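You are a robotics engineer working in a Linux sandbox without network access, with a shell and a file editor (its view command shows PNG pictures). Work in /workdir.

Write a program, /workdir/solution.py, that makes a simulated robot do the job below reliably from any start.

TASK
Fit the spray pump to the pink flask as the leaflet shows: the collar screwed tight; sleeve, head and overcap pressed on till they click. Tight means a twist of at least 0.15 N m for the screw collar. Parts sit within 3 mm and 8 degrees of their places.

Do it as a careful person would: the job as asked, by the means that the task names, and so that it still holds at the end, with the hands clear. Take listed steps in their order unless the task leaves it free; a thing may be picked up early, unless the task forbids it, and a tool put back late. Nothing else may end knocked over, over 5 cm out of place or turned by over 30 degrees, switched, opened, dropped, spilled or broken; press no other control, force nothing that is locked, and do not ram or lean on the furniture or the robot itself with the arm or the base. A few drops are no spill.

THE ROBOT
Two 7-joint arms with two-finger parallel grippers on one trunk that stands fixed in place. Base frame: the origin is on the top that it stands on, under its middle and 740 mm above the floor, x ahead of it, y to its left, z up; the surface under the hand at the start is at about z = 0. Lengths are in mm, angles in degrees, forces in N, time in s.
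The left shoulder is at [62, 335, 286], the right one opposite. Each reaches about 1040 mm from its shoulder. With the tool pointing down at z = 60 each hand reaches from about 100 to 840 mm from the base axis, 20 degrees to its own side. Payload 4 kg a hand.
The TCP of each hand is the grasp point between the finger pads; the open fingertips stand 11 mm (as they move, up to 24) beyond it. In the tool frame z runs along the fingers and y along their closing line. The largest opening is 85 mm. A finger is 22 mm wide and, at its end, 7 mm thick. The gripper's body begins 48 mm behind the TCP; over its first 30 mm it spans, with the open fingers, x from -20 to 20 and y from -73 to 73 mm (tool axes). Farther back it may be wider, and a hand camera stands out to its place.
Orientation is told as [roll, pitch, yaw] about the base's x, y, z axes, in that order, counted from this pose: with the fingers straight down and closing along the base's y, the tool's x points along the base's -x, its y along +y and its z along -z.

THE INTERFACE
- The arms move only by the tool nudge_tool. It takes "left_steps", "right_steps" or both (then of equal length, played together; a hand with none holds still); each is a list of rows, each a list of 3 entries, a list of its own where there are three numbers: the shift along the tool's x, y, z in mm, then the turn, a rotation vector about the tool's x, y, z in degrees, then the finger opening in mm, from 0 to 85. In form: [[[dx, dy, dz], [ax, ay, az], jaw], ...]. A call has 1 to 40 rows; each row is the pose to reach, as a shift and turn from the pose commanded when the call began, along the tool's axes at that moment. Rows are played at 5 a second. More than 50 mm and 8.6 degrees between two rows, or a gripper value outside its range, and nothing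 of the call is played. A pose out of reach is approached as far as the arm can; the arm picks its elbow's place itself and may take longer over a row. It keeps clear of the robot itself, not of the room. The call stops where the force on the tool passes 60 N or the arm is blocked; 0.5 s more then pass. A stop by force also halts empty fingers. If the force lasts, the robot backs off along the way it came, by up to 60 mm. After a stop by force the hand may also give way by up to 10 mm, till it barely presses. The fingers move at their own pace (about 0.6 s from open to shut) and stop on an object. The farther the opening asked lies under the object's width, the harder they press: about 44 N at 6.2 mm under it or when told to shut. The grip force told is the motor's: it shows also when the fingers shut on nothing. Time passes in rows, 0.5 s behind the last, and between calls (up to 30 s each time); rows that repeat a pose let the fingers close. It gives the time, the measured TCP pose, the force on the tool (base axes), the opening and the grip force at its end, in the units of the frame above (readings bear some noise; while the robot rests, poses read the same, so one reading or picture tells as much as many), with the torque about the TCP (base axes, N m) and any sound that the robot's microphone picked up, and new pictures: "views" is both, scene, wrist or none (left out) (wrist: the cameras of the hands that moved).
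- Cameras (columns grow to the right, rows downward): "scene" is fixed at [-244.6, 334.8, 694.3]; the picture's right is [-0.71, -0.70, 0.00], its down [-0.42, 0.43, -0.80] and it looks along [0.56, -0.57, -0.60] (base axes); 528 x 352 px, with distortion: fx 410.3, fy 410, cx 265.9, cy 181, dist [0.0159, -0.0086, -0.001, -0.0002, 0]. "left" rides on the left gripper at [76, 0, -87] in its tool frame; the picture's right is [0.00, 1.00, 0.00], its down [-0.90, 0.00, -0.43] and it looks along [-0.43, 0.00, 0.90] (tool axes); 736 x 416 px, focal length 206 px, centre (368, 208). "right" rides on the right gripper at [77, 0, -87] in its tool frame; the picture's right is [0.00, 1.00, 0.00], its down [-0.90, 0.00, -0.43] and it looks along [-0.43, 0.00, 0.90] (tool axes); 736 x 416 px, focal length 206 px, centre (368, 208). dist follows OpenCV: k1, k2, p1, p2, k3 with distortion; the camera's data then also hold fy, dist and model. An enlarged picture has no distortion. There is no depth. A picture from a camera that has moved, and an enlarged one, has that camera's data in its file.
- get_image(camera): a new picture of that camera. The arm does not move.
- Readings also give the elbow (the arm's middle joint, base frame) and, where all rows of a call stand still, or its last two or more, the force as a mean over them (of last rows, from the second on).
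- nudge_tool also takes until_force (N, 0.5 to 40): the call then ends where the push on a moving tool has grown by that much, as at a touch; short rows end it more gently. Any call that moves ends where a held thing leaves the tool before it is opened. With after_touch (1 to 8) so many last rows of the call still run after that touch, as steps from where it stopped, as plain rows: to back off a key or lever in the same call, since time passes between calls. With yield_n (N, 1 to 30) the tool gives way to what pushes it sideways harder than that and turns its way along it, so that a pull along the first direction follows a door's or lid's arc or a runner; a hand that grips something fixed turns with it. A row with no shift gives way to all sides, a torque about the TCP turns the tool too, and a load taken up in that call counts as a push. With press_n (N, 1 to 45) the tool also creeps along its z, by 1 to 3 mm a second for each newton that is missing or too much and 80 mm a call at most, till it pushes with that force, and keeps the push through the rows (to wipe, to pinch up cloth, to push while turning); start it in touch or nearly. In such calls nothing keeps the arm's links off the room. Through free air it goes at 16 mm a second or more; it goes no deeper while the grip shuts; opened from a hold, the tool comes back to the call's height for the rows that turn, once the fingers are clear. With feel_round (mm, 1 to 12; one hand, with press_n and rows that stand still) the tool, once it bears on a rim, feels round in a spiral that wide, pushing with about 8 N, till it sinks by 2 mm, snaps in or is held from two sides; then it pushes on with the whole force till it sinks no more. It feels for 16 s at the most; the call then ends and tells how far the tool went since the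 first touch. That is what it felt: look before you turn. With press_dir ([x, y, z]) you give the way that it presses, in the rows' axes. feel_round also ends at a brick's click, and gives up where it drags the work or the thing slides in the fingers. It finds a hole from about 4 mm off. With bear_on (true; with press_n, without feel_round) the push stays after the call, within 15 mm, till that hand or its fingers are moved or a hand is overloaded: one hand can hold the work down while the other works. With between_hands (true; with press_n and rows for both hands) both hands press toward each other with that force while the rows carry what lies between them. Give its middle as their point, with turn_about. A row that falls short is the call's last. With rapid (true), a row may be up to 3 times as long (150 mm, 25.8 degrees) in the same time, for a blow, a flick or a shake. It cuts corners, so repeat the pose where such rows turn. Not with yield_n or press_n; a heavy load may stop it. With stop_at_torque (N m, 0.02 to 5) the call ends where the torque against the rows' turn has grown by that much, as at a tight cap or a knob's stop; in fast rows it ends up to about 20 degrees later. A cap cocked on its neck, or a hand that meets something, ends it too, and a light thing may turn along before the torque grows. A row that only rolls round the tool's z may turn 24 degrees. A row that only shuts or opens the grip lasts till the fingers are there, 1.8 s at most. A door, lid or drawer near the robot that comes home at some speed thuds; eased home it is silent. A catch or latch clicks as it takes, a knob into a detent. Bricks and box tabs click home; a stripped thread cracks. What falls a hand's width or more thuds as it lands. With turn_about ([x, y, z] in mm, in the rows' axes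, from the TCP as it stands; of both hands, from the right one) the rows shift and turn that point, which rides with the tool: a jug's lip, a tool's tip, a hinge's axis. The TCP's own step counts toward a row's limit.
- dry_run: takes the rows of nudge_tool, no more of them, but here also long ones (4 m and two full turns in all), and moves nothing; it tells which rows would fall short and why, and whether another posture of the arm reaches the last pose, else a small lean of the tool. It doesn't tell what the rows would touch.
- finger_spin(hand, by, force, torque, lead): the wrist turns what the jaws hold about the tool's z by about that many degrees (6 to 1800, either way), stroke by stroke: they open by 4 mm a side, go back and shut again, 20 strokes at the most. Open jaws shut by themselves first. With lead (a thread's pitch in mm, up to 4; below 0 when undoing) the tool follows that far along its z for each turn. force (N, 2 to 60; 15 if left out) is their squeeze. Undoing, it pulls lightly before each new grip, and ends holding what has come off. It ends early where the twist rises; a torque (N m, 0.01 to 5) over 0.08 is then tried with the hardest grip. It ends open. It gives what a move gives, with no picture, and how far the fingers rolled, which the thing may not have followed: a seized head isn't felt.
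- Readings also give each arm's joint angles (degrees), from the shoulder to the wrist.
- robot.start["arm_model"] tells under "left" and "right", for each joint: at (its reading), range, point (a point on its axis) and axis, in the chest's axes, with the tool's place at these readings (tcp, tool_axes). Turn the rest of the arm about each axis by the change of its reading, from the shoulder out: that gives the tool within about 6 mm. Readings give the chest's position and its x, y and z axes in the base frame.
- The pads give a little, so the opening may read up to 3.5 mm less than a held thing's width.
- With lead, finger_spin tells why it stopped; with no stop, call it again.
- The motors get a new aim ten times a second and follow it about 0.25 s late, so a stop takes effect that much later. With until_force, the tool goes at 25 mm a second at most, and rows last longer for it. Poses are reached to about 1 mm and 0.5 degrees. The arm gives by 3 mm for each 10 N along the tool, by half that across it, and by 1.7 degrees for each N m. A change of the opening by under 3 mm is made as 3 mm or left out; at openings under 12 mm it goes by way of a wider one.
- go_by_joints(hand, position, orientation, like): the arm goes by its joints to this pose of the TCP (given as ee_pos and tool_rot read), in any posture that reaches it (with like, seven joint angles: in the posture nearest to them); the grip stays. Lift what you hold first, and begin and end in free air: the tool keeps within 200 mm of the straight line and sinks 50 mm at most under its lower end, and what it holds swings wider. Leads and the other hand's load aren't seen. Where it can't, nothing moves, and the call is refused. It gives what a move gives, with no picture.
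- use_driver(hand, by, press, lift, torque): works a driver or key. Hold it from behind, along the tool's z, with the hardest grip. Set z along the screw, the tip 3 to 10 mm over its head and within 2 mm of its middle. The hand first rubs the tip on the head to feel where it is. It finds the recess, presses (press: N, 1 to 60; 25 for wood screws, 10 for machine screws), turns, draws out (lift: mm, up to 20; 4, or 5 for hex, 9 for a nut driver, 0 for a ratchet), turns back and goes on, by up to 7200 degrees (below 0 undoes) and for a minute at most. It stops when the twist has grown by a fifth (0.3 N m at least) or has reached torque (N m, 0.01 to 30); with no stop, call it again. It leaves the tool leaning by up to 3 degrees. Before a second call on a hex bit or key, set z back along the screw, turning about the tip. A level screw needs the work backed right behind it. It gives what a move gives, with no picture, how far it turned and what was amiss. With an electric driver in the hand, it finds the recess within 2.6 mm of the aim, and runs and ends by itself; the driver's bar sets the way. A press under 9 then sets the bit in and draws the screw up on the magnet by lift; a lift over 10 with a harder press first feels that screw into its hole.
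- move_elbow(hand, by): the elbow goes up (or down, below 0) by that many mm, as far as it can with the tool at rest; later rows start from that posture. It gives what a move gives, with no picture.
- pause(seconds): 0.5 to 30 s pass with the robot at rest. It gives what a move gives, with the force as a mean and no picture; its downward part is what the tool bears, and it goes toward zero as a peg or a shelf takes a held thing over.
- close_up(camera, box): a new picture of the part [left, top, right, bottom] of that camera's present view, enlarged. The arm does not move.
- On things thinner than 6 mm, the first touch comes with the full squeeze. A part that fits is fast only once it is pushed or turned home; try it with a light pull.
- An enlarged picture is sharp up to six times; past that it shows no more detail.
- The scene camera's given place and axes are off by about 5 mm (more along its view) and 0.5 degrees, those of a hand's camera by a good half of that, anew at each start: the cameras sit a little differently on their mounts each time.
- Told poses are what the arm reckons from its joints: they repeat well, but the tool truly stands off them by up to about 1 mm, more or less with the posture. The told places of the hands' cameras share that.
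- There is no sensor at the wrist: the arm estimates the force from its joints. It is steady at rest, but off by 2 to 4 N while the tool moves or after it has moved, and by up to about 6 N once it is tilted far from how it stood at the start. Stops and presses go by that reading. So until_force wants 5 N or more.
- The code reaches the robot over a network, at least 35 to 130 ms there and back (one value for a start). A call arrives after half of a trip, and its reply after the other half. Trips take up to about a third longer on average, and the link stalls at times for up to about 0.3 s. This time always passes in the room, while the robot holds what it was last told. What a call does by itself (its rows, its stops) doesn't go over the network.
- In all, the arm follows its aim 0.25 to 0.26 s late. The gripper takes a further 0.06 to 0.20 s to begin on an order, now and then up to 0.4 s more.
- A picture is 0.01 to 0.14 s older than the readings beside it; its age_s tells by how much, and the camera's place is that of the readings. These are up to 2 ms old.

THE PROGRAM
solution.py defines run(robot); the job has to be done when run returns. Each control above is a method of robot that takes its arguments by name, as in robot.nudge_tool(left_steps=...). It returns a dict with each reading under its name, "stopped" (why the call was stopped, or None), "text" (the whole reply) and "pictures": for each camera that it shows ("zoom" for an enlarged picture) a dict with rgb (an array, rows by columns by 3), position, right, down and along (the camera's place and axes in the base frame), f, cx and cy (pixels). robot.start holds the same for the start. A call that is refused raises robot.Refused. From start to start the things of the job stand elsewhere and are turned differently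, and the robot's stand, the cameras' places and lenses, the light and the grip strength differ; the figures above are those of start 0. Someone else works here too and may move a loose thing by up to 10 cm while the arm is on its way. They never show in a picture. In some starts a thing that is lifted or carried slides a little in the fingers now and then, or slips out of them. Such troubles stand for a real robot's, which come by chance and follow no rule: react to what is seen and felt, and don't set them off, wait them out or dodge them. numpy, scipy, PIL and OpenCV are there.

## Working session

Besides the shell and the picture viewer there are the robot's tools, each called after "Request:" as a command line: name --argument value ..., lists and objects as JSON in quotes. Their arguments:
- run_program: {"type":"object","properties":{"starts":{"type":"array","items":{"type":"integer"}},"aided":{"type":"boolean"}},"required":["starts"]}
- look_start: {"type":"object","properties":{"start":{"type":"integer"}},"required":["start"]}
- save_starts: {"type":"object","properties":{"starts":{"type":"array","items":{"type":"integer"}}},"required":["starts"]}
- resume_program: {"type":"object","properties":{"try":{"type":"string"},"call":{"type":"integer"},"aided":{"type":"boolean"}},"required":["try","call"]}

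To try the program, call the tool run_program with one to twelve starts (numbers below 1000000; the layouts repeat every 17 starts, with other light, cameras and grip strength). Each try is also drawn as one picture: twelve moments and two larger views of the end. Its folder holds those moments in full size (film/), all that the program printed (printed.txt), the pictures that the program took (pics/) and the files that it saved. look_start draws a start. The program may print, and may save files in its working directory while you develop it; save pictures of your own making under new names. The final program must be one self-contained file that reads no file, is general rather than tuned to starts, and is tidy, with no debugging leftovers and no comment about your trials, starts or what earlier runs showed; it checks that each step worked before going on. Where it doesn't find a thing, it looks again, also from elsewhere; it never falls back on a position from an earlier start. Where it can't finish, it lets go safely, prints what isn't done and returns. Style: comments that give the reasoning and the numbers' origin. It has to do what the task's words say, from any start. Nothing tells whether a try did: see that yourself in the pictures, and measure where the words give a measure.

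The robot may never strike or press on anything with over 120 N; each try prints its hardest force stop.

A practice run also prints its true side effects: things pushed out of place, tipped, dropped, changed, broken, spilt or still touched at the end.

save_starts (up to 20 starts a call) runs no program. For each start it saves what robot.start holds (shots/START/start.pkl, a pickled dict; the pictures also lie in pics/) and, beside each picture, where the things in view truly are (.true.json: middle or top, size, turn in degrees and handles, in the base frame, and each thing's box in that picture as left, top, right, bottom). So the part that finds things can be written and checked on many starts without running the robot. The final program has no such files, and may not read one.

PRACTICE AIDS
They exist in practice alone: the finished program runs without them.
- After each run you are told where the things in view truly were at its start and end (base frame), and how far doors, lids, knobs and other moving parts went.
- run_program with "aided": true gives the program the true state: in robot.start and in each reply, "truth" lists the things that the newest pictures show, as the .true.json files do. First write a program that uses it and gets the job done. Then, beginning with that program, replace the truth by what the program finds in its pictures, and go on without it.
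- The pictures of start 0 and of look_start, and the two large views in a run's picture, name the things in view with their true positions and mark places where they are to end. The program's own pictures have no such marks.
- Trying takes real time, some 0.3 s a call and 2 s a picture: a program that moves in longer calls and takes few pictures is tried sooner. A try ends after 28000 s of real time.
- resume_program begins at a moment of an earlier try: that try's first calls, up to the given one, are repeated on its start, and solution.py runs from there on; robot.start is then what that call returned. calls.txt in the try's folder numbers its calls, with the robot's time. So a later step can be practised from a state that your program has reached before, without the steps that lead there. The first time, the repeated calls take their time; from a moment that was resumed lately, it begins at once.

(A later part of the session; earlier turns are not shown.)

```bash
cd /workdir; cat src/45_holds.py src/50_bench.py
```

```text
# ---------------------------------------------------------------------------
# Ways to hold a part
# ---------------------------------------------------------------------------

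# held is the piece in the tool frame; the pads touch it at width, and must open past span.
Hold = namedtuple("Hold", "cost held width span")


def holds(part, lean, lying, free):
    """The ways to hold a part whose axis leans so many degrees from the fingers'
    line toward the camera, the surest first.

    Once the part is held upright, or lying, it must stand out under the pads by free mm.
    """
    shape, (c, s, _) = part.shape, heading(lean)
    axis, across = np.array([s, 0, -c]), np.array([c, 0, s])
    down = across * np.sign(s + 1e-9) if lying else -axis
    step = float(np.clip(Piece(shape, UP).size / 25, 0.75, 2))
    found = []
    for rank, (low, high) in enumerate(part.bands):
        width = 2 * shape.radius_at((low + high) / 2)
        tip = fingertip(width)
        # The pad is this core with a rim of 4 mm.
        core, middle = Box((-7, -50, tip - 34), (7, 50, tip - 4)), np.array([0, 0, tip - 7])
        slides = grid(14, 0, 14 + (high - low) / 2, step=step)
        feet = middle + slides[:, :1] * across + (slides[:, 2:] - (low + high) / 2) * axis
        # Slide them all a little, so that one row of them leaves just enough free.
        spare = feet @ down + (Piece(shape, 0 * UP, axis).rings() @ down).max() \
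            - (core.corners() @ down).max() - 4 - free
        slack = spare[spare > 0].min(initial=step)
        feet, spare = feet - slack * down, spare - slack
        touching = feet[:, None] + np.linspace(low, high, 21)[:, None] * axis
        inside = 4 - core.distance(touching)
        lengths = (inside > 1).mean(1) * (high - low)
        for i in np.flatnonzero((lengths >= min(high - low, 4)) & (spare > -0.01)):
            cost = (0.8 * (lean != 0) + 2 * rank + 3 * max(1 - lengths[i] / min(high - low, 11), 0)
                    + 0.5 * max(4.5 - inside[i].max(), 0)
                    + 0.06 * np.linalg.norm(touching[i, inside[i] > 1].mean(0) - middle))
            found.append(Hold(cost, Piece(shape, feet[i], axis), width, 2 * shape.radius))
    return sorted(found, key=lambda hold: hold.cost)


def end_holds(part, sign):
    """A squat part that lies close along a block can still be taken by its ends."""
    shape, axis = part.shape, heading(90 * sign)
    # With the fingertips so high over the table, and the part so far off the pads' middle.
    return [Hold(2 + 0.1 * (lift + abs(x)), Piece(shape, [x, 0, fingertip(shape.high) - shape.radius + lift]
                                                  - shape.high / 2 * axis, axis), shape.high, shape.high)
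            for lift, x in ((2, 0), (2, -3), (2, 3), (5, 0), (5, -3), (5, 3))]


def pose_for(held, piece, spin):
    """The tool's pose that brings what it holds onto a piece, spun so far about its
    axis. At no spin the fingers close level, and point down if they hold it by its ends."""
    def frame(axis, closing):
        normal = unit(np.cross(axis, closing))
        return np.column_stack([axis, normal, np.cross(axis, normal)])

    level = np.cross(UP, piece.axis) if abs(piece.axis[2]) < 0.999 else heading(0)
    across = heading(90) if abs(held.axis[1]) < 0.7 else np.cross(-UP, held.axis)
    axes = frame(piece.axis, turn(piece.axis, spin) @ level) @ frame(held.axis, across).T
    return Pose(piece.foot - axes @ held.foot, axes)


# ---------------------------------------------------------------------------
# Moving about and looking
# ---------------------------------------------------------------------------

def in_the_way(solids, eye, target, radius):
    """Those solids that may hide some of what lies within radius of the target."""
    sight = np.linspace(target, eye, 25)
    slack = np.linalg.norm(eye - target) / 40
    return [solid for solid in solids if solid.distance(sight).min() < radius + slack]


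class Bench:
    """Both arms, and what is known to stand on the table."""

    def __init__(self, robot):
        self.robot = robot
        self.arms = Arm(robot, "left"), Arm(robot, "right")
        self.things = {}

    def other(self, arm):
        return self.arms[arm is self.arms[0]]

    def solids(self, without=()):
        return TRUNK + [solid for key, solids in self.things.items() if key not in without for solid in solids]

    def around(self, arm, without=()):
        """All that an arm has to keep off."""
        other = self.other(arm)
        held = [other.held.moved(*other.pose)] if other.held else []
        return [TABLE] + self.solids(without) + other.solids() + held

    def unfold(self):
        """Brings both arms home with their elbows up, whatever posture they had."""
        for arm in self.arms:
            self.lift(arm)
        waiting = sorted(self.arms, key=lambda arm: -arm.outward * arm.pose.origin[1])
        for arm in waiting * 2:
            if arm.pose.gap_to(arm.home)[0] > 10:
                self.rehome(arm)

    def lift(self, arm):
        # go_by_joints may sink by 50 mm, and the leaflet is 265 high.
        arm.play(line(arm.pose, arm.over(arm.pose, 400), 40))

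    def rehome(self, arm):
        """If the other arm is in the way of this, the arm stays where it is."""
        rpy = Rotation.from_matrix(arm.home.axes @ DOWN).as_euler("xyz", degrees=True)
        with suppress(self.robot.Refused):
            arm.read(self.robot.go_by_joints(
                hand=arm.side, position=arm.home.origin.tolist(), orientation=rpy.tolist(),
                like=[0, 15, 0, 80, 0, 90, 0]))

    def travel(self, arm, goal, without=(), then=()):
        """Takes the arm to a pose in free air; False if there is no way, or if it
        could not go on to the poses that are to come then."""
        poses = arm.route(goal, self.around(arm, without))
        if poses is None or not arm.can_follow(poses, then):
            return False
        arm.follow(poses)
        return True

    def rest(self, arm):
        if arm.pose.gap_to(arm.home)[0] > 10:
            if not self.travel(arm, arm.home):
                self.lift(arm)
            # The third joint shows how far the elbow has wandered to the side.
            if arm.pose.gap_to(arm.home)[0] > 10 or abs(arm.joints[2]) > 30:
                self.rehome(arm)

    def view(self, arm, points, margin, without=()):
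        """A picture from where the arm is, with what may hide parts of it."""
        view, target = arm.picture(points, margin), points.mean(0)
        solids = self.solids(without) + self.other(arm).solids() + arm.solids()
        return view.behind(in_the_way(solids, view.eye, target, np.ptp(points, axis=0).max() + margin))

    def vantages(self, arm, points, distance, elevations, unlike, without, side):
        """Poses from which the arm's camera sees the points, with their costs.

        Later elevations in the list cost more, so does a bearing off the side asked
        for, and so does a line of sight within 60 degrees of one from an eye in unlike,
        since it tells little new.
        """
        target, solids, found = points.mean(0), self.solids(without) + self.other(arm).solids(), []
        now = arm.posture(arm.pose)
        for rank, elevation in enumerate(elevations):
            for bearing in (side or 0) + np.arange(0, 360, 30 if elevation < 90 else 360):
                eye = target + distance * heading(bearing, elevation)
                apart = np.array([angle(eye - target, other - target) for other in unlike])
                if (apart < 20).any():
                    continue
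                camera = arm.mount.but(eye=eye, solids=in_the_way(solids, eye, target, 40))
                cost = 0.6 * rank + 8 * camera.hidden(points).mean() + np.maximum(60 - apart, 0).sum() / 12
                cost += 0 if side is None else abs(wrap(bearing - side)) / 10
                for lean, yaw in itertools.product((0, 25), range(0, 360, 30)):
                    axes = swing(-UP, heading(bearing + 180, lean - 90)) @ turn(UP, yaw) @ DOWN
                    pose = Pose(eye - axes @ arm.mount.eye, axes)
                    u, v = arm.camera(pose).project(target)
                    # The fingers fill the picture from row 195 down.
                    if 90 < u < 646 and 65 < v < 150 and arm.strain(pose) < np.inf:
                        way = (np.linalg.norm(pose.origin - arm.pose.origin) / 400
                               + (abs(arm.posture(pose)[2] - now[2]) / 120 if now else 0))
                        found.append((cost + lean / 50 + arm.strain(pose) + way, pose))
        return found

    def look(self, arm, points, margin, distance=200, elevations=(55, 70, 40), unlike=(), without=(), side=None):
        """A picture of the points from the best place that the arm can reach, or None."""
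        # The fingers may open or shut there, for what comes next.
        hand = np.concatenate([hand_points(opening)[::5] for opening in (0, 45, 85)])
        for reach in (distance, 1.5 * distance):
            options, tries = self.vantages(arm, points, reach, elevations, unlike, without, side), 0
            for _, pose in sorted(options, key=lambda option: option[0]):
                if clearance(arm.outline(pose, hand), self.around(arm)) > 18:
                    if self.travel(arm, pose):
                        return self.view(arm, points, margin, without)
                    tries += 1
                    if tries == 8:
                        break
        return None

    def looks(self, arm, count, points, margin, views=(), **options):
        """The views so far, and up to so many more from other sides."""
        views = list(views)
        for _ in range(count):
            view = self.look(arm, points, margin, unlike=[view.eye for view in views], **options)
            views += [view] if view else []
        if not views:
            raise Trouble("there is no place to look from")
        return views

    def nearer(self, point):
        """The arm that has the easier reach to a point, with the other one at rest."""
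        arm = min(self.arms, key=lambda arm: np.linalg.norm((point - arm.shoulder)[:2]))
        self.rest(self.other(arm))
        return arm
```

```bash
cd /workdir; cat src/60_handling.py
```

```text
# ---------------------------------------------------------------------------
# Picking up and setting down
# ---------------------------------------------------------------------------

# How far the hand stands back from a grasp for its last look.
STAND_BACK = 45.0

Grasp = namedtuple("Grasp", "arm piece hold spin opening")


class Hands:
    """An open or shut gripper's surface, as its fingers and the bulk behind them."""

    def __init__(self, *openings):
        points = np.concatenate([hand_points(opening) for opening in openings])
        front = points[:, 2] > fingertip(max(openings)) - 42
        self.fingers, self.bulk = points[front], hand_points(max(openings))
        self.bulk = self.bulk[self.bulk[:, 2] <= fingertip(max(openings)) - 42]

    def room(self, pose, solids):
        """The gap to the solids. The bulk is known less well than the fingers, by 4 mm."""
        return min(clearance(pose.place(self.fingers), solids), clearance(pose.place(self.bulk), solids) - 4)


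class Handler(Scout):
    """Takes loose parts, however they lie, and brings them to a goal.

    Goals are pairs of a piece and the hand's spin about it.
    """

    def __init__(self, robot):
        super().__init__(robot)
        # How wide the fingers open to let go.
        self.opening = 0.0
        # The poses in which taking a part has failed.
        self.failed = []

    def fitted(self):
        """The neck and the parts that are on it, as keys of things."""
        return [NECK] + [part for part in PARTS if part not in self.loose]

    def placings(self, arm, held, opening, goals, without, rise=45):
        """The poses that bring a held piece to a goal and so far over it, with
        their costs, the easiest first."""
        options = []
        for goal, spin in goals:
            pose = pose_for(held, goal, spin)
            if pose.tilt < 100:
                # From underneath, the camera would not see where the part goes.
                under = max(-pose.axes[2, 0] - 0.3, 0)
                slant = min(goal.tilt, abs(90 - goal.tilt))
                options.append((max(arm.strain(pose), arm.strain(pose.shifted(rise * UP)))
                                + pose.tilt / 60 + 2 * under + slant / 8, pose))
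        hands, solids = Hands(opening), [TABLE] + self.solids(without)
        for cost, pose in sorted(options, key=lambda option: option[0]):
            if cost < np.inf and hands.room(pose, solids) > 0.3:
                gap = clearance(arm.outline(pose, hands.bulk), solids)
                if gap > 8:
                    yield cost, pose

    def table_goals(self, arm, piece, lying):
        """Goals on the two free spots of the table that are handiest for an arm."""
        spots, solids = self.on_table(grid(360, 150, 0, step=30)), self.solids(self.loose[:1])
        room = np.min([solid.distance(spots + 15 * UP) for solid in solids], axis=0)
        # From 380 to 600 mm off the shoulder, the hand can both stand upright and lean.
        awkward = np.maximum(np.abs(np.linalg.norm((spots - arm.shoulder)[:, :2], axis=1) - 490) - 110, 0)
        merit = 3 * np.minimum(room, 110) - 4 * awkward - np.linalg.norm(spots - piece.centre, axis=1) / 5
        shape, goals = piece.shape, []
        for _ in range(2):
            spot = spots[np.argmax(merit)]
            merit[np.linalg.norm(spots - spot, axis=1) < 120] = -np.inf
            if lying:
                goals += [(Piece(shape, spot + shape.radius * UP - shape.middle * heading(bearing),
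                                 heading(bearing)), spin) for bearing in range(0, 360, 20) for spin in (0, 180)]
            else:
                goals += [(Piece(shape, spot), spin) for spin in range(0, 360, 20)]
        return goals

    def grasps(self, part, piece, goals, lying, free):
        """Grasps that are clear of everything both here and at an arm's goals, the best first."""
        pieces = [piece, piece.flipped()] if part is SPRING else [piece]
        without = [part] + self.fitted()
        near = [solid for solid in self.solids([part]) if solid.distance(piece.centre) < 400]
        families = [holds(part, lean, lying, free) for lean in range(-165, 181, 15)]
        if lying and part.shape.squat:
            families += [end_holds(part, sign) for sign in (1, -1)]
        queue, count = [], itertools.count()
        for ways, arm in itertools.product(filter(None, families), self.arms):
            placing = next(self.placings(arm, ways[0].held, ways[0].span + 10, goals[arm], without), None)
            for end, spin in itertools.product(pieces, range(0, 360, 6)) if placing else ():
                pose = pose_for(ways[0].held, end, spin)
                if pose.tilt < 70:
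                    back = pose.shifted(-STAND_BACK * pose.axes[:, 2])
                    # Far over on the other side, the other arm is in the way.
                    across = max(-arm.outward * pose.wrist[1] - 120, 0) / 50
                    failures = sum(max(pose.gap_to(other)) < 20 for other in self.failed)
                    cost = placing[0] + across + 3 * failures + pose.tilt / 25 + max(
                        arm.strain(pose), arm.strain(back), arm.strain(back.shifted(80 * UP)))
                    if cost < np.inf:
                        queue.append((cost + ways[0].cost, next(count), Grasp(arm, end, None, spin, None), ways))
        heapq.heapify(queue)
        hands = {(width, gap): Hands(width, span + gap) for gap in (10, 5)
                 for width, span in {hold[2:] for ways in families for hold in ways}}

        # Each stance waits in the queue with the least that it may cost, and
        # returns to it with its true cost once its best hold is known.
        offered = {arm: [] for arm in self.arms}
        while queue:
            least, _, grasp, ways = heapq.heappop(queue)
            # Whoever asks for more could not get to those before, nor will to their like.
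            stance, before = pose_for(ways[0].held, grasp.piece, grasp.spin), offered[grasp.arm]
            if len(before) == 15 or any(stance.gap_to(other)[1] < 14 for other in before):
                continue
            if grasp.hold:
                before.append(stance)
                yield grasp
                continue
            best = np.inf, None
            for hold in ways:
                if hold.cost >= best[0]:
                    break
                pose = pose_for(hold.held, grasp.piece, grasp.spin)
                hand = hands[hold.width, 10]
                low = (hand.fingers @ pose.axes[2]).min() + pose.origin[2]
                if low < 0.2 or (hand.bulk @ pose.axes[2]).min() + pose.origin[2] < 4:
                    continue
                for gap in (10, 5):
                    room = hands[hold.width, gap].room(pose, near)
                    cost = hold.cost + max(5 - room, 0) + (10 - gap) / 5 + max(1.5 - low, 0) / 3
                    if (room > 0.7 and cost < best[0]
                            and clearance(hold.held.rings(16), hand_boxes(hold.width + 1)) > 0):
                        best = cost, grasp._replace(hold=hold, opening=hold.span + gap)
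                    if room > 5 or room < -3:
                        break
                if room < -30:
                    break
            if best[1]:
                heapq.heappush(queue, (least - ways[0].cost + best[0], next(count), best[1], ways))

    def pick(self, part, piece, goals, lying, free):
        """Takes the part in a grasp that suits the goals. Gives the arm, or None if there is no such grasp."""
        for grasp in self.grasps(part, piece, goals, lying, free):
            arm, pose = grasp.arm, pose_for(grasp.hold.held, grasp.piece, grasp.spin)
            back = pose.shifted(-STAND_BACK * pose.axes[:, 2])
            self.rest(self.other(arm))
            arm.set_jaw(grasp.opening)
            self.opening = grasp.opening
            if self.travel(arm, back, then=[pose, pose.shifted(90 * UP)]):
                try:
                    self.take(part, grasp)
                except Trouble:
                    self.failed.append(pose)
                    raise
                return arm
        return None

    def sharpen(self, arm, part, piece):
        """A piece's place by a look from the posture of the grasp. That shares the
        grasp's errors, and shows whether the part is still there."""
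        rings = piece.rings()
        view = self.view(arm, rings[rings[:, 2] > piece.most[2] - 45], 10, [part])
        views = [for_fitting(part, view, piece.centre)]
        piece, _ = search(views, piece, grid(6, 6, 0, step=0.3))
        yaw = 2 * abs(np.sin(np.radians(piece.tilt))) + 0.02
        piece = nudged(piece, refine(lambda x: [(views[0], nudged(piece, x))], [1, 1, 0.02, yaw, 0.02]))
        if support(views, piece)[0] < 0.33:
            raise Trouble(f"the {part.name} has been moved")
        return piece

    def grip(self, arm, part, width):
        # 4 mm under its width make about 19 N.
        arm.set_jaw(max(width - 4, 0))
        if not width - 2.5 < arm.opening < width + 2:
            raise Trouble(f"the fingers did not close on the {part.name}")

    def check_hold(self, arm, part):
        if not arm.gripping():
            raise Trouble(f"the {part.name} has slipped out of the fingers")

    def take(self, part, grasp):
        arm, hold = grasp.arm, grasp.hold
        piece = self.sharpen(arm, part, grasp.piece)
        pose = pose_for(hold.held, piece, grasp.spin)
        near = pose.shifted(-min(piece.most[2] - piece.least[2] + 8, 30) * pose.axes[:, 2])
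        arm.follow(line(arm.pose, near, 10))
        arm.settle(near)
        if not arm.feel(pose, 7):
            # Touching the table a little early does no harm.
            if arm.pose.gap_to(pose)[0] > 2.5:
                raise Trouble(f"the fingers met something beside the {part.name}")
        else:
            arm.settle(pose)
        self.grip(arm, part, hold.width)
        arm.held = piece.seen_from(*arm.pose)
        del self.things[part]
        # Straight up, and slowly till it is out of any socket.
        clear = max([box.most[2] for box in self.solids() if box.distance(piece.centre) < 1], default=0)
        first = arm.pose.shifted((max(clear - piece.least[2], 0) + 12) * UP)
        arm.follow(line(arm.pose, first, 6) + line(first, first.shifted(25 * UP), 15))

    def carry(self, arm, goals, rise):
        """Takes what the arm holds to so far over the first goal that it can get to.
        Gives the pose at that goal."""
        for _ in range(2):
            options = self.placings(arm, arm.held, self.opening, goals, self.fitted(), rise)
            for _, pose in itertools.islice(options, 24):
                if self.travel(arm, pose.shifted(rise * UP), then=[pose]):
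                    return pose
            self.rest(arm)
        raise Trouble("there is no way to carry the part")

    def let_go(self, arm):
        arm.held = None
        arm.set_jaw(max(self.opening, arm.opening + 5))
        arm.back_off(STAND_BACK)

    def lower(self, arm, part):
        """Feels its way straight down till the held part rests on something, and leaves it there."""
        arm.feel(arm.pose.shifted(-(arm.held.moved(*arm.pose).rings(24)[:, 2].min() + 2) * UP), 5)
        piece = arm.held.moved(*arm.pose)
        self.things[part], self.spots[part] = [piece], [piece.centre]
        self.let_go(arm)

    def set_down(self, arm, part, goals):
        pose = self.carry(arm, goals, 45)
        arm.follow(line(arm.pose, pose.shifted(12 * UP), 8))
        arm.settle(pose.shifted(12 * UP))
        self.lower(arm, part)

    def fetch(self, part, goals):
        """Gets a part into a hand so that it can go to the goals; gives that arm. If it
        lies amiss for that, it is first stood up or laid down in a free place."""
        for _ in range(4):
            piece = self.locate(part)
            arm = self.pick(part, piece, dict.fromkeys(self.arms, goals), False, part.free)
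            if arm:
                return arm
            for lying in (False, True) if part.shape.squat else (True,):
                halfway = {arm: self.table_goals(arm, piece, lying) for arm in self.arms}
                arm = self.pick(part, piece, halfway, lying, 1)
                if arm:
                    self.set_down(arm, part, halfway[arm])
                    break
            else:
                break
        raise Trouble(f"there is no way to take the {part.name}")

    def give_up(self, arm, part):
        """Empties a hand. A part that it still holds goes to a free place on the table."""
        if arm.held and arm.gripping():
            piece = arm.held.moved(*arm.pose)
            arm.play(line(arm.pose, arm.pose.shifted(max(RIM + 45 - piece.least[2], 0) * UP), 8))
            for lying in (False, True) if part.shape.squat else (True, False):
                with suppress(Trouble):
                    return self.set_down(arm, part, self.table_goals(arm, piece, lying))
            self.lower(arm, part)
        elif arm.held or arm.pose.gap_to(arm.home)[0] > 10:
            if arm.held:
                self.spots[part] = [arm.pose.origin * [1, 1, 0] + 10 * UP]
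            self.let_go(arm)

    def withdraw(self):
        """After a trouble, and at the end: takes both hands away, empty."""
        for arm in sorted(self.arms, key=lambda arm: arm.held is not None):
            with suppress(Trouble, self.robot.Refused):
                self.give_up(arm, (self.loose or PARTS)[0])
            with suppress(Trouble, self.robot.Refused):
                self.rest(arm)
```

```bash
cd /workdir; cat src/70_job.py
```

```text
# ---------------------------------------------------------------------------
# The job
# ---------------------------------------------------------------------------

# What each part has to be centred on.
MATES = {SEAL: NECK, BODY: SEAL, SPRING: BODY, PISTON: BODY, COLLAR: PISTON,
         SLEEVE: COLLAR, HEAD: PISTON, OVERCAP: SLEEVE}
# The opening at which the fingertips bear on a part's top, and pass what stands out of it.
PRESSING = {SEAL: 12, BODY: 8, PISTON: 0, SLEEVE: 18.5, HEAD: 0, OVERCAP: 10}
CLICKING = (SLEEVE, HEAD, OVERCAP)
# These rub from the first millimetre on; so hard (N) they are pushed while still held.
RUBBING = {SEAL: 22, PISTON: 22, HEAD: 32}
# By how many degrees these may go in aslant, as their play allows. For a hand that
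# has picked one up lying, and so has to stand level, that lifts the wrist over the holders.
SLANTS = {SPRING: 8, PISTON: 4, HEAD: 4}
# Well over the 0.15 N m that count as tight; the thread's pitch in mm.
TORQUE, PITCH = 0.25, 2.5


class Fitter(Handler):
    def __init__(self, robot):
        super().__init__(robot)
        # Whether the fingertips have felt the present part sit fast.
        self.felt = False

    def seated(self):
        return self.felt or any(arm.clicked for arm in self.arms)

    def stack(self, last=None):
        """The pieces on the neck that may show from outside."""
        keys = sorted((key for key in self.fitted() if key is not SPRING), key=lambda key: key is last)
        return [self.things[key][0] for key in keys]

    def upright(self, part, height):
        return Piece(part.shape, self.rim + height * UP)

    def goals(self, part):
        upright = self.upright(part, part.let_go)
        slanted = [(Piece(part.shape, upright.foot, heading(bearing, 90 - SLANTS[part])), spin)
                   for bearing in range(0, 360, 10) for spin in (0, 180) if part in SLANTS]
        return [(upright, spin) for spin in range(0, 360, 10)] + slanted

    def align(self, arm, part, axis):
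        """Both cameras look at the held part over its mate. Gives the pose in which
        it is let go, with its axis along the given one."""
        piece, stack, observer = arm.held.moved(*arm.pose), self.stack(MATES[part]), self.other(arm)
        if part is SPRING:
            piece.shape = WIRE
        own, mate = piece.rings(8), stack[-1].rings(8)
        points = np.concatenate([own, mate])
        points = points[points[:, 2] > stack[-1].most[2] - 10]
        views = self.looks(observer, 2, points, 8, elevations=(30, 45, 60), without=self.fitted())
        self.rest(observer)
        views.insert(0, self.view(arm, points, 8, self.fitted()))
        # The flask has a millimetre of play in its stand, which is in the offset.
        piece, (share, under), offset = fit_in_hand(views, piece, arm.pose.axes, stack)
        if under < CHANCE:
            raise Trouble(f"what the {part.name} goes onto is not in its place")
        if share < (0.22 if part is SPRING else 0.3):
            raise Trouble(f"the {part.name} does not sit in the fingers as it should")
        arm.held = piece.seen_from(*arm.pose)
        axes = swing(piece.axis, axis) @ arm.pose.axes
        # If it goes in aslant, it is centred halfway along its first 7 mm.
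        return Pose(self.rim + offset + (part.let_go + 3.5) * UP - axes @ arm.held.at(3.5), axes)

    def slipped(self, arm):
        """Whether the held part has shifted in the hand's own picture, where the pads
        let it go only up or down."""
        piece = arm.held.moved(*arm.pose)
        view = self.view(arm, piece.rings(8), 8)
        shifts = grid(0.3, 6, 0, step=0.15) @ view.axes.T
        total, far = scores([view], piece, shifts, piece.shape.detail), np.linalg.norm(shifts, axis=1) > 1
        # The fingers' own edges can add up to 6 to a wrong place's score.
        return total[far].max() > total[~far].max() + 7

    def sink(self, arm, pose):
        """Comes straight down to a pose; False if something is in the way."""
        arm.settle(pose.raised_to(arm.pose.origin[2]))
        if not arm.feel(pose, 8):
            return False
        arm.settle(pose)
        return True

    def insert(self, arm, part, pose, axis):
        """Lowers the held part to the pose, or as far as the fingers allow; False if it doesn't go in."""
        hands, depth = Hands(arm.opening, self.opening), part.entry - part.let_go
        if part is BODY:
            # From a tube's length away the aim may be a millimetre off. That does for the
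            # tube; the barrel has 0.3 mm of play, and is aimed anew once it is near.
            if not self.sink(arm, pose.shifted((depth + 8) * UP)):
                return False
            pose, rough = self.align(arm, part, axis), pose
            if max(pose.gap_to(rough)) > 5:
                return False
        centred = pose.shifted(self.upright(part, part.let_go).foot - arm.held.moved(*pose).foot)
        # The flat seal stays upright as soon as it is in at all; the others need some depth for that.
        for short in np.arange(0, depth - (0.4 if part is SEAL else 2.4), 0.25):
            if hands.room(centred.shifted(short * UP), self.solids()) > 0.5:
                break
        else:
            raise Trouble(f"the {part.name} sits too deep in the fingers")
        end = pose.shifted(short * UP)
        if not self.sink(arm, pose.shifted((depth + 1.5) * UP)):
            return False
        self.check_hold(arm, part)
        if self.slipped(arm):
            return False
        self.felt = arm.clicked = self.other(arm).clicked = False
        if part in RUBBING:
            # From here on it sticks: to lift it for another try would lift the flask.
            arm.push(end, lambda force: force > RUBBING[part] or self.seated())
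            return True
        arm.feel(end, 12)
        self.check_hold(arm, part)
        # Once it is well in, it finds the rest of the way better out of the fingers.
        return arm.pose.origin[2] - pose.origin[2] < max(min(depth - 2, short + 2.5), depth - min(depth / 2, 6))

    def put_on(self, arm, part):
        rise = max(piece.most[2] for piece in self.stack()) + 12 - RIM - part.let_go
        axis = None
        for _ in range(7):
            if axis is None:
                axis = self.carry(arm, self.goals(part), rise).axes @ arm.held.axis
            self.check_hold(arm, part)
            before = arm.held
            pose = self.align(arm, part, axis)
            hover = pose.shifted(rise * UP)
            distance, turned = arm.pose.gap_to(hover)
            if np.linalg.norm(arm.held.foot - before.foot) > 3:
                # It has slid. The hand only rises till a second look has borne that out.
                arm.follow(line(arm.pose, arm.pose.raised_to(hover.origin[2]).shifted(4 * UP), 4))
            elif distance > 25 or turned > 12:
                # It has shifted so far in the fingers that another posture may suit better.
                axis = None
            elif distance < 4 and turned < 3 and self.insert(arm, part, pose, axis):
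                self.things[part] = [arm.held.moved(*arm.pose)]
                self.let_go(arm)
                return
            else:
                arm.follow(line(arm.pose, hover, 4))
        raise Trouble(f"the {part.name} does not go on")

    def free_arm(self):
        """The arm that is out already, or else the nearer one."""
        return next((arm for arm in self.arms if arm.pose.gap_to(arm.home)[0] > 10), None) or self.nearer(self.rim)

    def inspect(self, part):
        """The part as it stands on the neck, or None if it doesn't."""
        points = self.upright(part, part.seat + 3).rings(8)
        views = self.looks(self.free_arm(), 2, points[points[:, 2] > RIM - 15], 12, elevations=(40, 55, 30),
                           without=[part] + self.fitted())
        views = [view.behind(self.stack()) for view in views]
        # How much of it shows depends on its height, so the fit starts from several.
        pieces = [settled(views, self.upright(part, height), (2, 2))
                  for height in np.arange(part.seat, part.entry, 3)]
        if max(support(views, piece)[0] for piece in pieces) < 0.5:
            perched = self.upright(part, part.entry - 2)
            pieces += [settled(views, nudged(perched, np.append(0 * UP, tip * heading(bearing)[:2])), (6, 6))
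                       for tip in (11, 22) for bearing in range(0, 360, 45)]
        piece = max(pieces, key=lambda piece: support(views, piece)[1])
        # A part that sticks askew is pressed straight; a loose one is taken off again.
        if (support(views, piece)[0] < 0.35 or colour_share(part, views, piece) < 0.25
                or piece.tilt > (30 if part in RUBBING else 10)):
            return None
        self.things[part] = [piece]
        return piece

    def reach_down(self, part, piece, opening, height, aside=0, twist=0):
        """Brings a hand straight down till its fingertips are at a height of a piece on
        the neck, with room for its wrist to twist by so much. Gives the arm."""
        held, options = Piece(part.shape, [0, aside, fingertip(opening) + height], -UP), []
        goals = [(Piece(part.shape, piece.centre - part.shape.middle * UP), spin) for spin in range(0, 360, 20)]
        rise = part.shape.high - height + 30
        for arm in self.arms:
            for cost, pose in self.placings(arm, held, opening, goals, [part] + self.fitted(), rise):
                halfway = arm.posture(Pose(pose.origin, turn(UP, twist / 2) @ pose.axes))
                options.append((cost + abs(halfway[2]) / 40 + (arm is not self.free_arm()), arm, pose))
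        for _, arm, pose in sorted(options, key=lambda option: option[0])[:12]:
            self.rest(self.other(arm))
            if self.travel(arm, pose.shifted(rise * UP), then=[pose]):
                break
        else:
            raise Trouble(f"no hand gets over the {part.name}")
        # Open fingers leave the camera a view of it.
        arm.set_jaw(max(opening, 2 * part.shape.radius + 10))
        pose = pose.shifted((self.sharpen(arm, part, piece).centre - piece.centre) * [1, 1, 0])
        arm.set_jaw(opening)
        self.opening = opening
        above = pose.shifted((max(part.shape.high - height, 0) + 3) * UP)
        arm.follow(line(arm.pose, above, 10))
        arm.settle(above)
        if not arm.feel(pose, 8):
            raise Trouble(f"the fingers met something over the {part.name}")
        arm.settle(pose)
        return arm

    def press(self, part, piece):
        """Pushes a part home with the fingertips, and no harder than that takes."""
        # The piston's thin stem goes under one finger, not into the crack between both.
        over = piece.most[2] - piece.centre[2] + part.shape.middle + 3
        arm = self.reach_down(part, piece, PRESSING[part], over, aside=3.5 * (part is PISTON))
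        home = RIM + part.seat + part.shape.high + fingertip(PRESSING[part])

        def enough(force):
            return force > 10 and (self.seated() if part in CLICKING else arm.pose.origin[2] < home + 0.5)

        # The head first works the pump through its stroke of 4 mm.
        force = arm.push(arm.pose.shifted((home - 5 - arm.pose.origin[2]) * UP), enough)
        # What has borne the most that a push fit may take needs no click to tell.
        self.felt |= force > (FIRM - 3 if part in CLICKING else 10)
        arm.back_off(STAND_BACK)

    def screw(self, piece):
        """Screws the collar down; True once it is tight."""
        width = 2 * COLLAR.shape.radius
        arm = self.reach_down(COLLAR, piece, width + 10, 6)
        self.grip(arm, COLLAR, width)
        # One turn more than its height asks for lets it find the thread's start.
        degrees = 360 * (max(piece.foot[2] - RIM - COLLAR.seat, 0) / PITCH + 1)
        reply = arm.read(self.robot.finger_spin(hand=arm.side, by=degrees, force=20, torque=TORQUE, lead=PITCH))
        arm.jaw = arm.opening
        self.let_go(arm)
        return "torque asked for" in reply["text"]

    def label_side(self):
        """The bearing of the flask's label: the broad side that shows less pink."""
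        pink = {}
        for sign in (1, -1):
            points = self.on_table(grid(12, 0, 12, step=4) + [0, 19 * sign, 67])
            side = self.places[FLASK][2] + 90 * sign
            view = self.look(self.free_arm(), points, 20, elevations=(45, 30), side=side)
            pink[side] = sampled(view, coloured(view, "pink"), points)[0].mean() if view else 0.5
        return min(pink, key=pink.get)

    def nozzle(self, piece, front):
        """The nozzle's bearing, from a look that has it near the head's middle."""
        sides = [front + by for by in (0, 120, -120, 180, 60, -60)]
        while sides:
            side = sides.pop(0)
            view = self.look(self.free_arm(), piece.rings(8), 8, 160, (30, 45), without=[HEAD], side=side)
            dark, bearing = nozzle_in(view, piece) if view else (0, 0)
            if dark > 0.25:
                if abs(wrap(bearing - azimuth(view.eye - piece.foot))) < 45 or abs(wrap(bearing - side)) < 20:
                    return bearing
                sides.insert(0, bearing)
        raise Trouble("the head's nozzle does not show")

    def aim(self, piece):
        """Turns the head on its stem till the nozzle faces the label's side, as on the
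        leaflet. Gives the head as it then stands."""
        front, width = self.label_side(), 2 * HEAD.shape.radius
        for _ in range(4):
            twist = wrap(front - self.nozzle(piece, front))
            if abs(twist) < 2.5:
                return piece
            arm = self.reach_down(HEAD, piece, width + 10, 4, twist=twist)
            self.grip(arm, HEAD, width)
            arm.follow([Pose(arm.pose.origin, turn(UP, by) @ arm.pose.axes)
                        for by in np.linspace(0, twist, int(abs(twist) / 6) + 2)])
            self.let_go(arm)
            piece = self.inspect(HEAD)
            if piece is None:
                return None
        raise Trouble("the head does not turn")

    def spring_is_in(self):
        """Seen from straight above, the pump body's black floor fills its bore,
        unless the spring's ring takes up half of that."""
        body = self.things[BODY][0]
        view = self.look(self.free_arm(), body.at(body.shape.high) + grid(4, 4, 0, step=4), 10, 170, (90,),
                         without=self.fitted())
        if view is None:
            # The hand has felt it go in, and there is no better evidence to be had.
            return True
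        top = search([view], body, grid(3, 3, 0, step=0.15))[0].at(body.shape.high)
        bore = grid(2.8, 2.8, 0, step=0.2)
        inside, flange = (sampled(view, view.rgb.mean(2), top + points)[0]
                          for points in (bore[np.linalg.norm(bore, axis=1) < 2.8], grid(6, 6, 0, step=6)))
        return (inside < 0.3 * np.median(flange)).mean() < 0.78

    def is_home(self, part, piece):
        """Inside the 3 mm and 8 degrees allowed. The cameras may be a millimetre off, which
        needs no margin where the part has been heard or felt to go home."""
        return (piece is not None and (part not in CLICKING or self.seated()) and piece.tilt < 6
                and abs(piece.centre[2] - self.upright(part, part.seat).centre[2]) < 1.8 + self.seated())

    def fasten(self, part):
        """Brings a part home that has been put on. True if it is, None if it isn't on at all."""
        if part is SPRING:
            return self.spring_is_in() or None
        piece = self.inspect(part)
        if piece is None:
            return None
        if part is COLLAR:
            return self.screw(piece) and self.is_home(part, self.inspect(part))
        # The seal is pressed in any case, since half a millimetre doesn't show on it.
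        if part is SEAL or not self.is_home(part, piece):
            self.press(part, piece)
            piece = self.inspect(part)
        if part is HEAD and self.is_home(part, piece):
            piece = self.aim(piece)
        return self.is_home(part, piece)

    def recover(self, trouble):
        print(f"Trying again, as {trouble}.")
        self.withdraw()

    def prepare(self):
        for _ in range(3):
            try:
                return self.explore()
            except (Trouble, self.robot.Refused) as trouble:
                self.recover(trouble)
        raise Missing("the work place can't be made out")

    def install(self, part):
        on, self.failed = False, []
        for _ in range(8):
            try:
                if not on:
                    self.put_on(self.fetch(part, self.goals(part)), part)
                    on = True
                home = self.fasten(part)
                if home:
                    self.things[part] = [self.upright(part, part.seat)]
                    self.loose.remove(part)
                    return
                if home is None:
                    on, self.spots[part] = False, [self.upright(part, part.entry).centre]
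            except (Trouble, self.robot.Refused) as trouble:
                self.recover(trouble)
        raise Trouble(f"the {part.name} does not go home")


def run(robot):
    fitter = Fitter(robot)
    try:
        fitter.prepare()
        for part in PARTS:
            fitter.install(part)
    except (Trouble, Missing, robot.Refused) as trouble:
        print(f"Stopped, as {trouble}. Not fitted: {', '.join(part.name for part in fitter.loose)}.")
    fitter.withdraw()
```

```bash
cd /workdir; cat src/40_arm.py
```

```text
# ---------------------------------------------------------------------------
# The arms
# ---------------------------------------------------------------------------

# The tool's axes with the fingers straight down, at zero roll, pitch and yaw.
DOWN = np.diag([-1.0, 1.0, -1.0])
# From the arm model: shoulder to elbow, elbow to wrist, wrist to TCP.
UPPER_ARM, FOREARM, HAND = 421.0, 314.0, 310.0
# The arm gives by 3 mm for each 10 N along the tool.
STIFFNESS = 10 / 3
# A push fit takes 45 N at most, and the robot stops at 60.
FIRM = 50.0


class Pose(namedtuple("Pose", "origin axes")):
    """Where a tool is; the columns of axes are its x, y and z."""

    def shifted(self, by):
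        return Pose(self.origin + by, self.axes)

    def raised_to(self, z):
        return self.shifted(UP * max(z - self.origin[2], 0))

    def place(self, points):
        return self.origin + points @ self.axes.T

    def step_to(self, other):
        """The shift and the rotation vector to another pose, in this one's axes."""
        spin = Rotation.from_matrix(self.axes.T @ other.axes).as_rotvec(degrees=True)
        return self.axes.T @ (other.origin - self.origin), spin

    def gap_to(self, other):
        return [float(np.linalg.norm(v)) for v in self.step_to(other)]

    @property
    def wrist(self):
        return self.origin - HAND * self.axes[:, 2]

    @property
    def tilt(self):
        return angle(self.axes[:, 2], -UP)


def fingertip(opening):
    """How far the fingertips stand beyond the TCP (measured on the table top)."""
    return float(np.interp(opening, [0, 12, 25, 40, 60, 85], [24, 24.5, 24.1, 22.8, 19.1, 11]))


def hand_boxes(opening):
    """The gripper in the tool frame, from its data and from pictures of it."""
    tip, y = fingertip(opening), opening / 2
    # The palm, the body, the block on its back, the camera, the module over that, and the wrist.
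    boxes = [Box((-13, -43, -101), (13, 43, -50)), Box((-38, -38, -250), (38, 38, -101)),
             Box((-55, -17, -122), (-30, 17, -83)), Box((38, -14, -128), (101, 14, -83)),
             Box((36, -47, -168), (81, 47, -140)), Box((-48, -48, -HAND - 45), (48, 48, -250))]
    # Each finger's inner and outer links, its backing and its pad.
    for side in (1, -1):
        boxes += [Box((-20, side * min(y + 2, 8), -85), (20, side * (y + 15), tip - 58)),
                  Box((-15, side * (y + 2), tip - 58), (15, side * (y + 24), tip - 36)),
                  Box((-14, side * (y + 24), tip - 58), (14, side * (y + 31), tip - 42)),
                  Box((-13, side * 30, -85), (13, side * (63 + y / 4), tip - 58)),
                  Box((-7.5, side * (y + 7), tip - 36), (7.5, side * (y + 15), tip - 4)),
                  Box((-11, side * y, tip - 38), (11, side * (y + 7), tip))]
    return boxes


def hand_points(opening):
    """Points on the gripper's surface, closer together toward the fingertips,
    whose corners are rounded by 4 mm."""
    tip = fingertip(opening)
    points = np.concatenate([box.surface(2.3 + (tip - box.centre[2]) / 9) for box in hand_boxes(opening)])
    corner = np.column_stack([np.abs(points[:, 0]) - 7, points[:, 2] - tip + 4])
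    at = (corner > 0).all(1)
    rounded = 4 * unit(corner[at])
    points[at, 0] = np.sign(points[at, 0]) * (7 + rounded[:, 0])
    points[at, 2] = tip - 4 + rounded[:, 1]
    return points


def limb(a, b, radius):
    length = np.linalg.norm(b - a)
    return Box((-radius, -radius, 0), (radius, radius, length), a, frame_about(unit(b - a)))


def clearance(points, solids):
    """The least distance from the points to any of the solids, up to 60 mm."""
    least, low, high = 60.0, points.min(0), points.max(0)
    for solid in solids:
        near = points[((points > solid.least - least) & (points < solid.most + least)).all(1)] \
            if ((low < solid.most + least) & (high > solid.least - least)).all() else ()
        if len(near):
            least = min(least, solid.distance(near).min())
    return least


def line(a, b, step):
    """Poses along the straight way from one pose to another."""
    shift, spin = a.step_to(b)
    count = max(1, int(np.ceil(max(np.linalg.norm(shift) / step, np.linalg.norm(spin) / 6))))
    return [Pose(a.place(k * shift), a.axes @ Rotation.from_rotvec(k * spin, degrees=True).as_matrix())
            for k in np.arange(1, count + 1) / count]


class Arm:
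    def __init__(self, robot, side):
        self.robot, self.side = robot, side
        self.outward = 1 if side == "left" else -1
        self.shoulder = np.array([60.0, 330.0 * self.outward, 286.0])
        self.clicked = False
        self.read(robot.start)
        self.jaw = min(self.opening, 85.0)
        # What it holds, as a piece in the tool frame.
        self.held = None
        camera = View.of(robot.start["pictures"][side])
        self.mount = camera.but(eye=self.pose.axes.T @ (camera.eye - self.pose.origin),
                                axes=self.pose.axes.T @ camera.axes)
        self.camera_error, self.table = np.zeros(6), table_tint(camera.rgb)
        # High on its own side, out of the other arm's way, the wrist in mid-range.
        self.home = Pose(self.shoulder * [1, 1, 0] + [400, 20 * self.outward, 400], turn(UP, 180) @ DOWN)

    def read(self, reply):
        def value(name):
            return np.array(reply[f"{self.side}_{name}"], float)

        spin = Rotation.from_euler("xyz", value("tool_rot"), degrees=True).as_matrix()
        self.pose = Pose(value("ee_pos"), spin @ DOWN)
        self.opening, self.force = float(value("gripper_width")), value("force")
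        self.elbow, self.joints = value("elbow"), value("joint angles")
        self.clicked |= any(sound in str(reply.get("heard")) for sound in ("snap", "click"))
        return reply

    def solids(self):
        return ([box.moved(*self.pose) for box in hand_boxes(self.opening)]
                + [limb(self.shoulder, self.elbow, 55), limb(self.elbow, self.pose.wrist, 50)])

    def posture(self, pose):
        """The elbow's place, the wrist's bend and its roll at a pose if the elbow
        stays up, or None if that is beyond the joints' ranges."""
        span = pose.wrist - self.shoulder
        length = np.linalg.norm(span)
        if not 255 < length < UPPER_ARM + FOREARM - 8 or np.hypot(*span[:2]) < 150:
            return None
        span /= length
        along = (UPPER_ARM ** 2 - FOREARM ** 2 + length ** 2) / (2 * length)
        elbow = self.shoulder + along * span + np.sqrt(UPPER_ARM ** 2 - along ** 2) * unit(UP - span * span[2])
        x, y, z = unit(pose.wrist - elbow) @ pose.axes
        bend, roll = np.degrees([np.arccos(z), np.arctan2(-y, x)])
        # A straight wrist has to whirl round for the smallest turn of the tool.
        return (elbow, bend, roll) if 18 < bend < 113 else None

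    def strain(self, pose):
        """0 for an easy pose, more toward the joints' limits, infinite beyond."""
        posture = self.posture(pose)
        if posture is None or abs(posture[2]) > 160:
            return np.inf
        elbow, bend, roll = posture
        span = pose.wrist - self.shoulder
        # Once the upper arm stands upright, the elbow may swing out to either side.
        ahead = (elbow - self.shoulder) @ unit(span * [1, 1, 0])
        return (abs(roll) / 300 + max(abs(roll) - 120, 0) / 15 + max(28 - bend, bend - 101, 0) / 10
                + max(np.linalg.norm(span) - 690, 0) / 25 + max(60 - ahead, 0) / 40)

    def outline(self, pose, hand):
        """Points on the hand and the forearm at a pose; hand has the former in the tool frame."""
        forearm = limb(self.posture(pose)[0], pose.wrist, 45)
        return np.concatenate([pose.place(hand), forearm.surface(60)])

    def arc(self, a, b):
        """Poses from a to b that swing round the shoulder, as the first joint does,
        and roll the wrist the way that keeps off its stop. None if out of range."""
        ends = [self.posture(pose) for pose in (a, b)]
        if None in ends:
            return None
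        spans = [(pose.wrist - self.shoulder) * [1, 1, 0] for pose in (a, b)]
        bearing, radii = azimuth(spans[0]), np.linalg.norm(spans, axis=1)
        sweep = wrap(azimuth(spans[1]) - bearing)
        first, last = turn(UP, -bearing) @ a.axes, turn(UP, -bearing - sweep) @ b.axes
        lean = Rotation.from_matrix(swing(first[:, 2], last[:, 2]))
        least_roll = azimuth(((lean.as_matrix() @ first).T @ last)[:, 0])

        def pose_at(k, roll):
            axes = (turn(UP, bearing + k * sweep) @ Rotation.from_rotvec(k * lean.as_rotvec()).as_matrix()
                    @ first @ turn(UP, k * roll))
            origin = (self.shoulder + heading(bearing + k * sweep) * np.interp(k, [0, 1], radii)
                      + HAND * axes[:, 2])
            return Pose(np.append(origin[:2], a.origin[2] + k * (b.origin[2] - a.origin[2])), axes)

        for roll in (least_roll, least_roll - 360 * np.sign(least_roll)):
            poses = [pose_at(k, roll) for k in np.linspace(0, 1, 13)]
            postures = [self.posture(pose) for pose in poses]
            if None not in postures and np.abs(np.diff([p[2] for p in postures])).max() < 90:
                # Rows may be 50 mm and 8.6 degrees apart.
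                steps = np.max([p.gap_to(q) for p, q in zip(poses, poses[1:])], axis=0) / [45, 8]
                count = max(int(np.ceil(12 * steps.max())), 1)
                return [pose_at(k / count, roll) for k in range(1, count + 1)]
        return None

    def over(self, pose, height):
        """A pose raised to a height, and drawn toward the shoulder if it would be out of reach."""
        pose = pose.raised_to(height)
        span = pose.wrist - self.shoulder
        reach = np.sqrt(max((UPPER_ARM + FOREARM - 20) ** 2 - span[2] ** 2, 0))
        return pose.shifted(-unit(span * [1, 1, 0]) * max(np.hypot(*span[:2]) - reach, 0))

    def route(self, goal, solids):
        """The lowest way up, over and down to a pose that keeps clear of the solids."""
        hand = hand_points(self.jaw)[::5]
        if self.held:
            hand = np.concatenate([hand, self.held.rings(6)])
        lower, upper = sorted((self.pose.origin[2], goal.origin[2]))
        for height in [*np.arange(lower, upper - 20, 70), *(upper + np.array([0, 40, 90, 160, 250]))]:
            a, b = self.over(self.pose, height), self.over(goal, height)
            across = self.arc(a, b)
            if across is None:
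                continue
            up, down = line(self.pose, a, 35), line(b, goal, 35)
            # The arm cuts corners by some millimetres, so the way across keeps 15.
            checks = [(pose, 15) for pose in across] + [(pose, 0) for pose in up[1:] + down]
            if all(self.posture(pose) and clearance(self.outline(pose, hand), solids) > margin
                   for pose, margin in checks):
                return up + across + down
        return None

    def rows(self, base, poses):
        return [[v.tolist() for v in base.step_to(pose)] + [float(self.jaw)] for pose in poses]

    def can_follow(self, poses, then=()):
        """Asks the robot itself, which knows where its elbow will go."""
        poses = poses[::-(len(poses) // 36 + 1)][::-1] + list(then)
        reply = self.robot.dry_run(**{f"{self.side}_steps": self.rows(self.pose, poses)})
        return "fall short" not in reply["text"]

    def play(self, poses, rest=2, **options):
        """Runs through the poses, and rests some rows for the arm to catch up."""
        poses, base = poses + poses[-1:] * rest, self.pose
        for first in range(0, len(poses), 40):
            batch = poses[first:first + 40]
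            reply = self.read(self.robot.nudge_tool(
                **{f"{self.side}_steps": self.rows(base, batch)}, **options))
            if reply["stopped"]:
                break
            base = batch[-1]
        return reply

    def follow(self, poses):
        reply = self.play(poses)
        distance, turned = self.pose.gap_to(poses[-1])
        if reply["stopped"] or distance > 12 or turned > 4:
            why = (reply["stopped"] or "out of reach").split(";")[0].split(": ")[-1]
            raise Trouble(f"the {self.side} hand did not get where it should ({why})")

    def settle(self, goal):
        """Takes out what a move has left over, which may be a millimetre."""
        for _ in range(3):
            distance, turned = self.pose.gap_to(goal)
            if distance < 0.35 and turned < 0.25:
                break
            self.follow(line(self.pose, goal, 15))

    def feel(self, goal, force):
        """Goes straight to a pose at 7 mm/s; False if it meets so much force on the way.

        At that pace the stop's lag of 0.25 s adds 6 N. Each leg starts from the
        measured pose, so that the hand does not wander off the line.
        """
        poses, free = line(self.pose, goal, 1.4), self.force
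        for first in range(0, len(poses), 8):
            reply = self.play(poses[first:first + 8], rest=1, until_force=force)
            if reply["stopped"] or np.linalg.norm(self.force - free) > force:
                return False
        return True

    def push(self, goal, enough):
        """Presses down toward a pose, 8 N more at a time, till it is there or till
        enough(force) says so. Then it eases off, so that the arm won't spring.
        Gives the force that it got to."""
        free, borne = self.force, 0.0
        for _ in range(40):
            way = goal.origin - self.pose.origin
            if way[2] > -0.4 or borne > FIRM or enough(borne):
                break
            # The joints move in jumps of about a millimetre, so it steers by halves.
            step = [*way[:2] / 2, -min(8 / STIFFNESS, 0.6 - way[2], (FIRM + 1.5 - borne) / STIFFNESS)]
            if self.play([Pose(self.pose.origin + step, goal.axes)], rest=1)["stopped"]:
                break
            borne = (self.force - free)[2]
        if borne > 4:
            self.play([self.pose.shifted(borne / STIFFNESS * UP)], rest=1)
        return borne

    def gripping(self):
        """Whether something keeps the fingers from the opening that they were told."""
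        return self.opening > self.jaw + 1.2

    def set_jaw(self, opening):
        if min(opening, 85.0) != self.jaw:
            self.jaw = min(opening, 85.0)
            self.play([self.pose])

    def back_off(self, distance):
        """Draws the hand back along its fingers, slowly at first."""
        near, far = (self.pose.shifted(-d * self.pose.axes[:, 2]) for d in (distance / 3, distance))
        self.play(line(self.pose, near, 6) + line(near, far, 15))

    def camera(self, pose=None):
        pose = pose or self.pose
        return self.mount.but(eye=pose.place(self.mount.eye), axes=pose.axes @ self.mount.axes)

    def picture(self, points=None, margin=0):
        """A picture, enlarged so that it holds the points with a margin (mm) round them."""
        camera = self.camera()
        whole = np.array(camera.rgb.shape[1::-1])
        low, high = np.zeros(2), whole
        if points is not None:
            pixels = camera.project((points[:, None] + margin * np.vstack([np.eye(3), -np.eye(3)])).reshape(-1, 3))
            low, high = pixels.min(0), pixels.max(0)
        # Past six times an enlargement shows no more.
        size = np.ceil(whole * np.clip(((high - low) / whole).max(), 1 / 6, 1))
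        corner = np.clip(np.rint((low + high - size) / 2), 0, whole - size)
        box = [int(v) for v in (*corner, *(corner + size))]
        view = View.of(self.robot.close_up(camera=self.side, box=box)["pictures"]["zoom"])
        tint = table_tint(view.rgb)
        self.table = view.table = self.table if tint is None else tint
        return view.corrected(self.camera_error)
```

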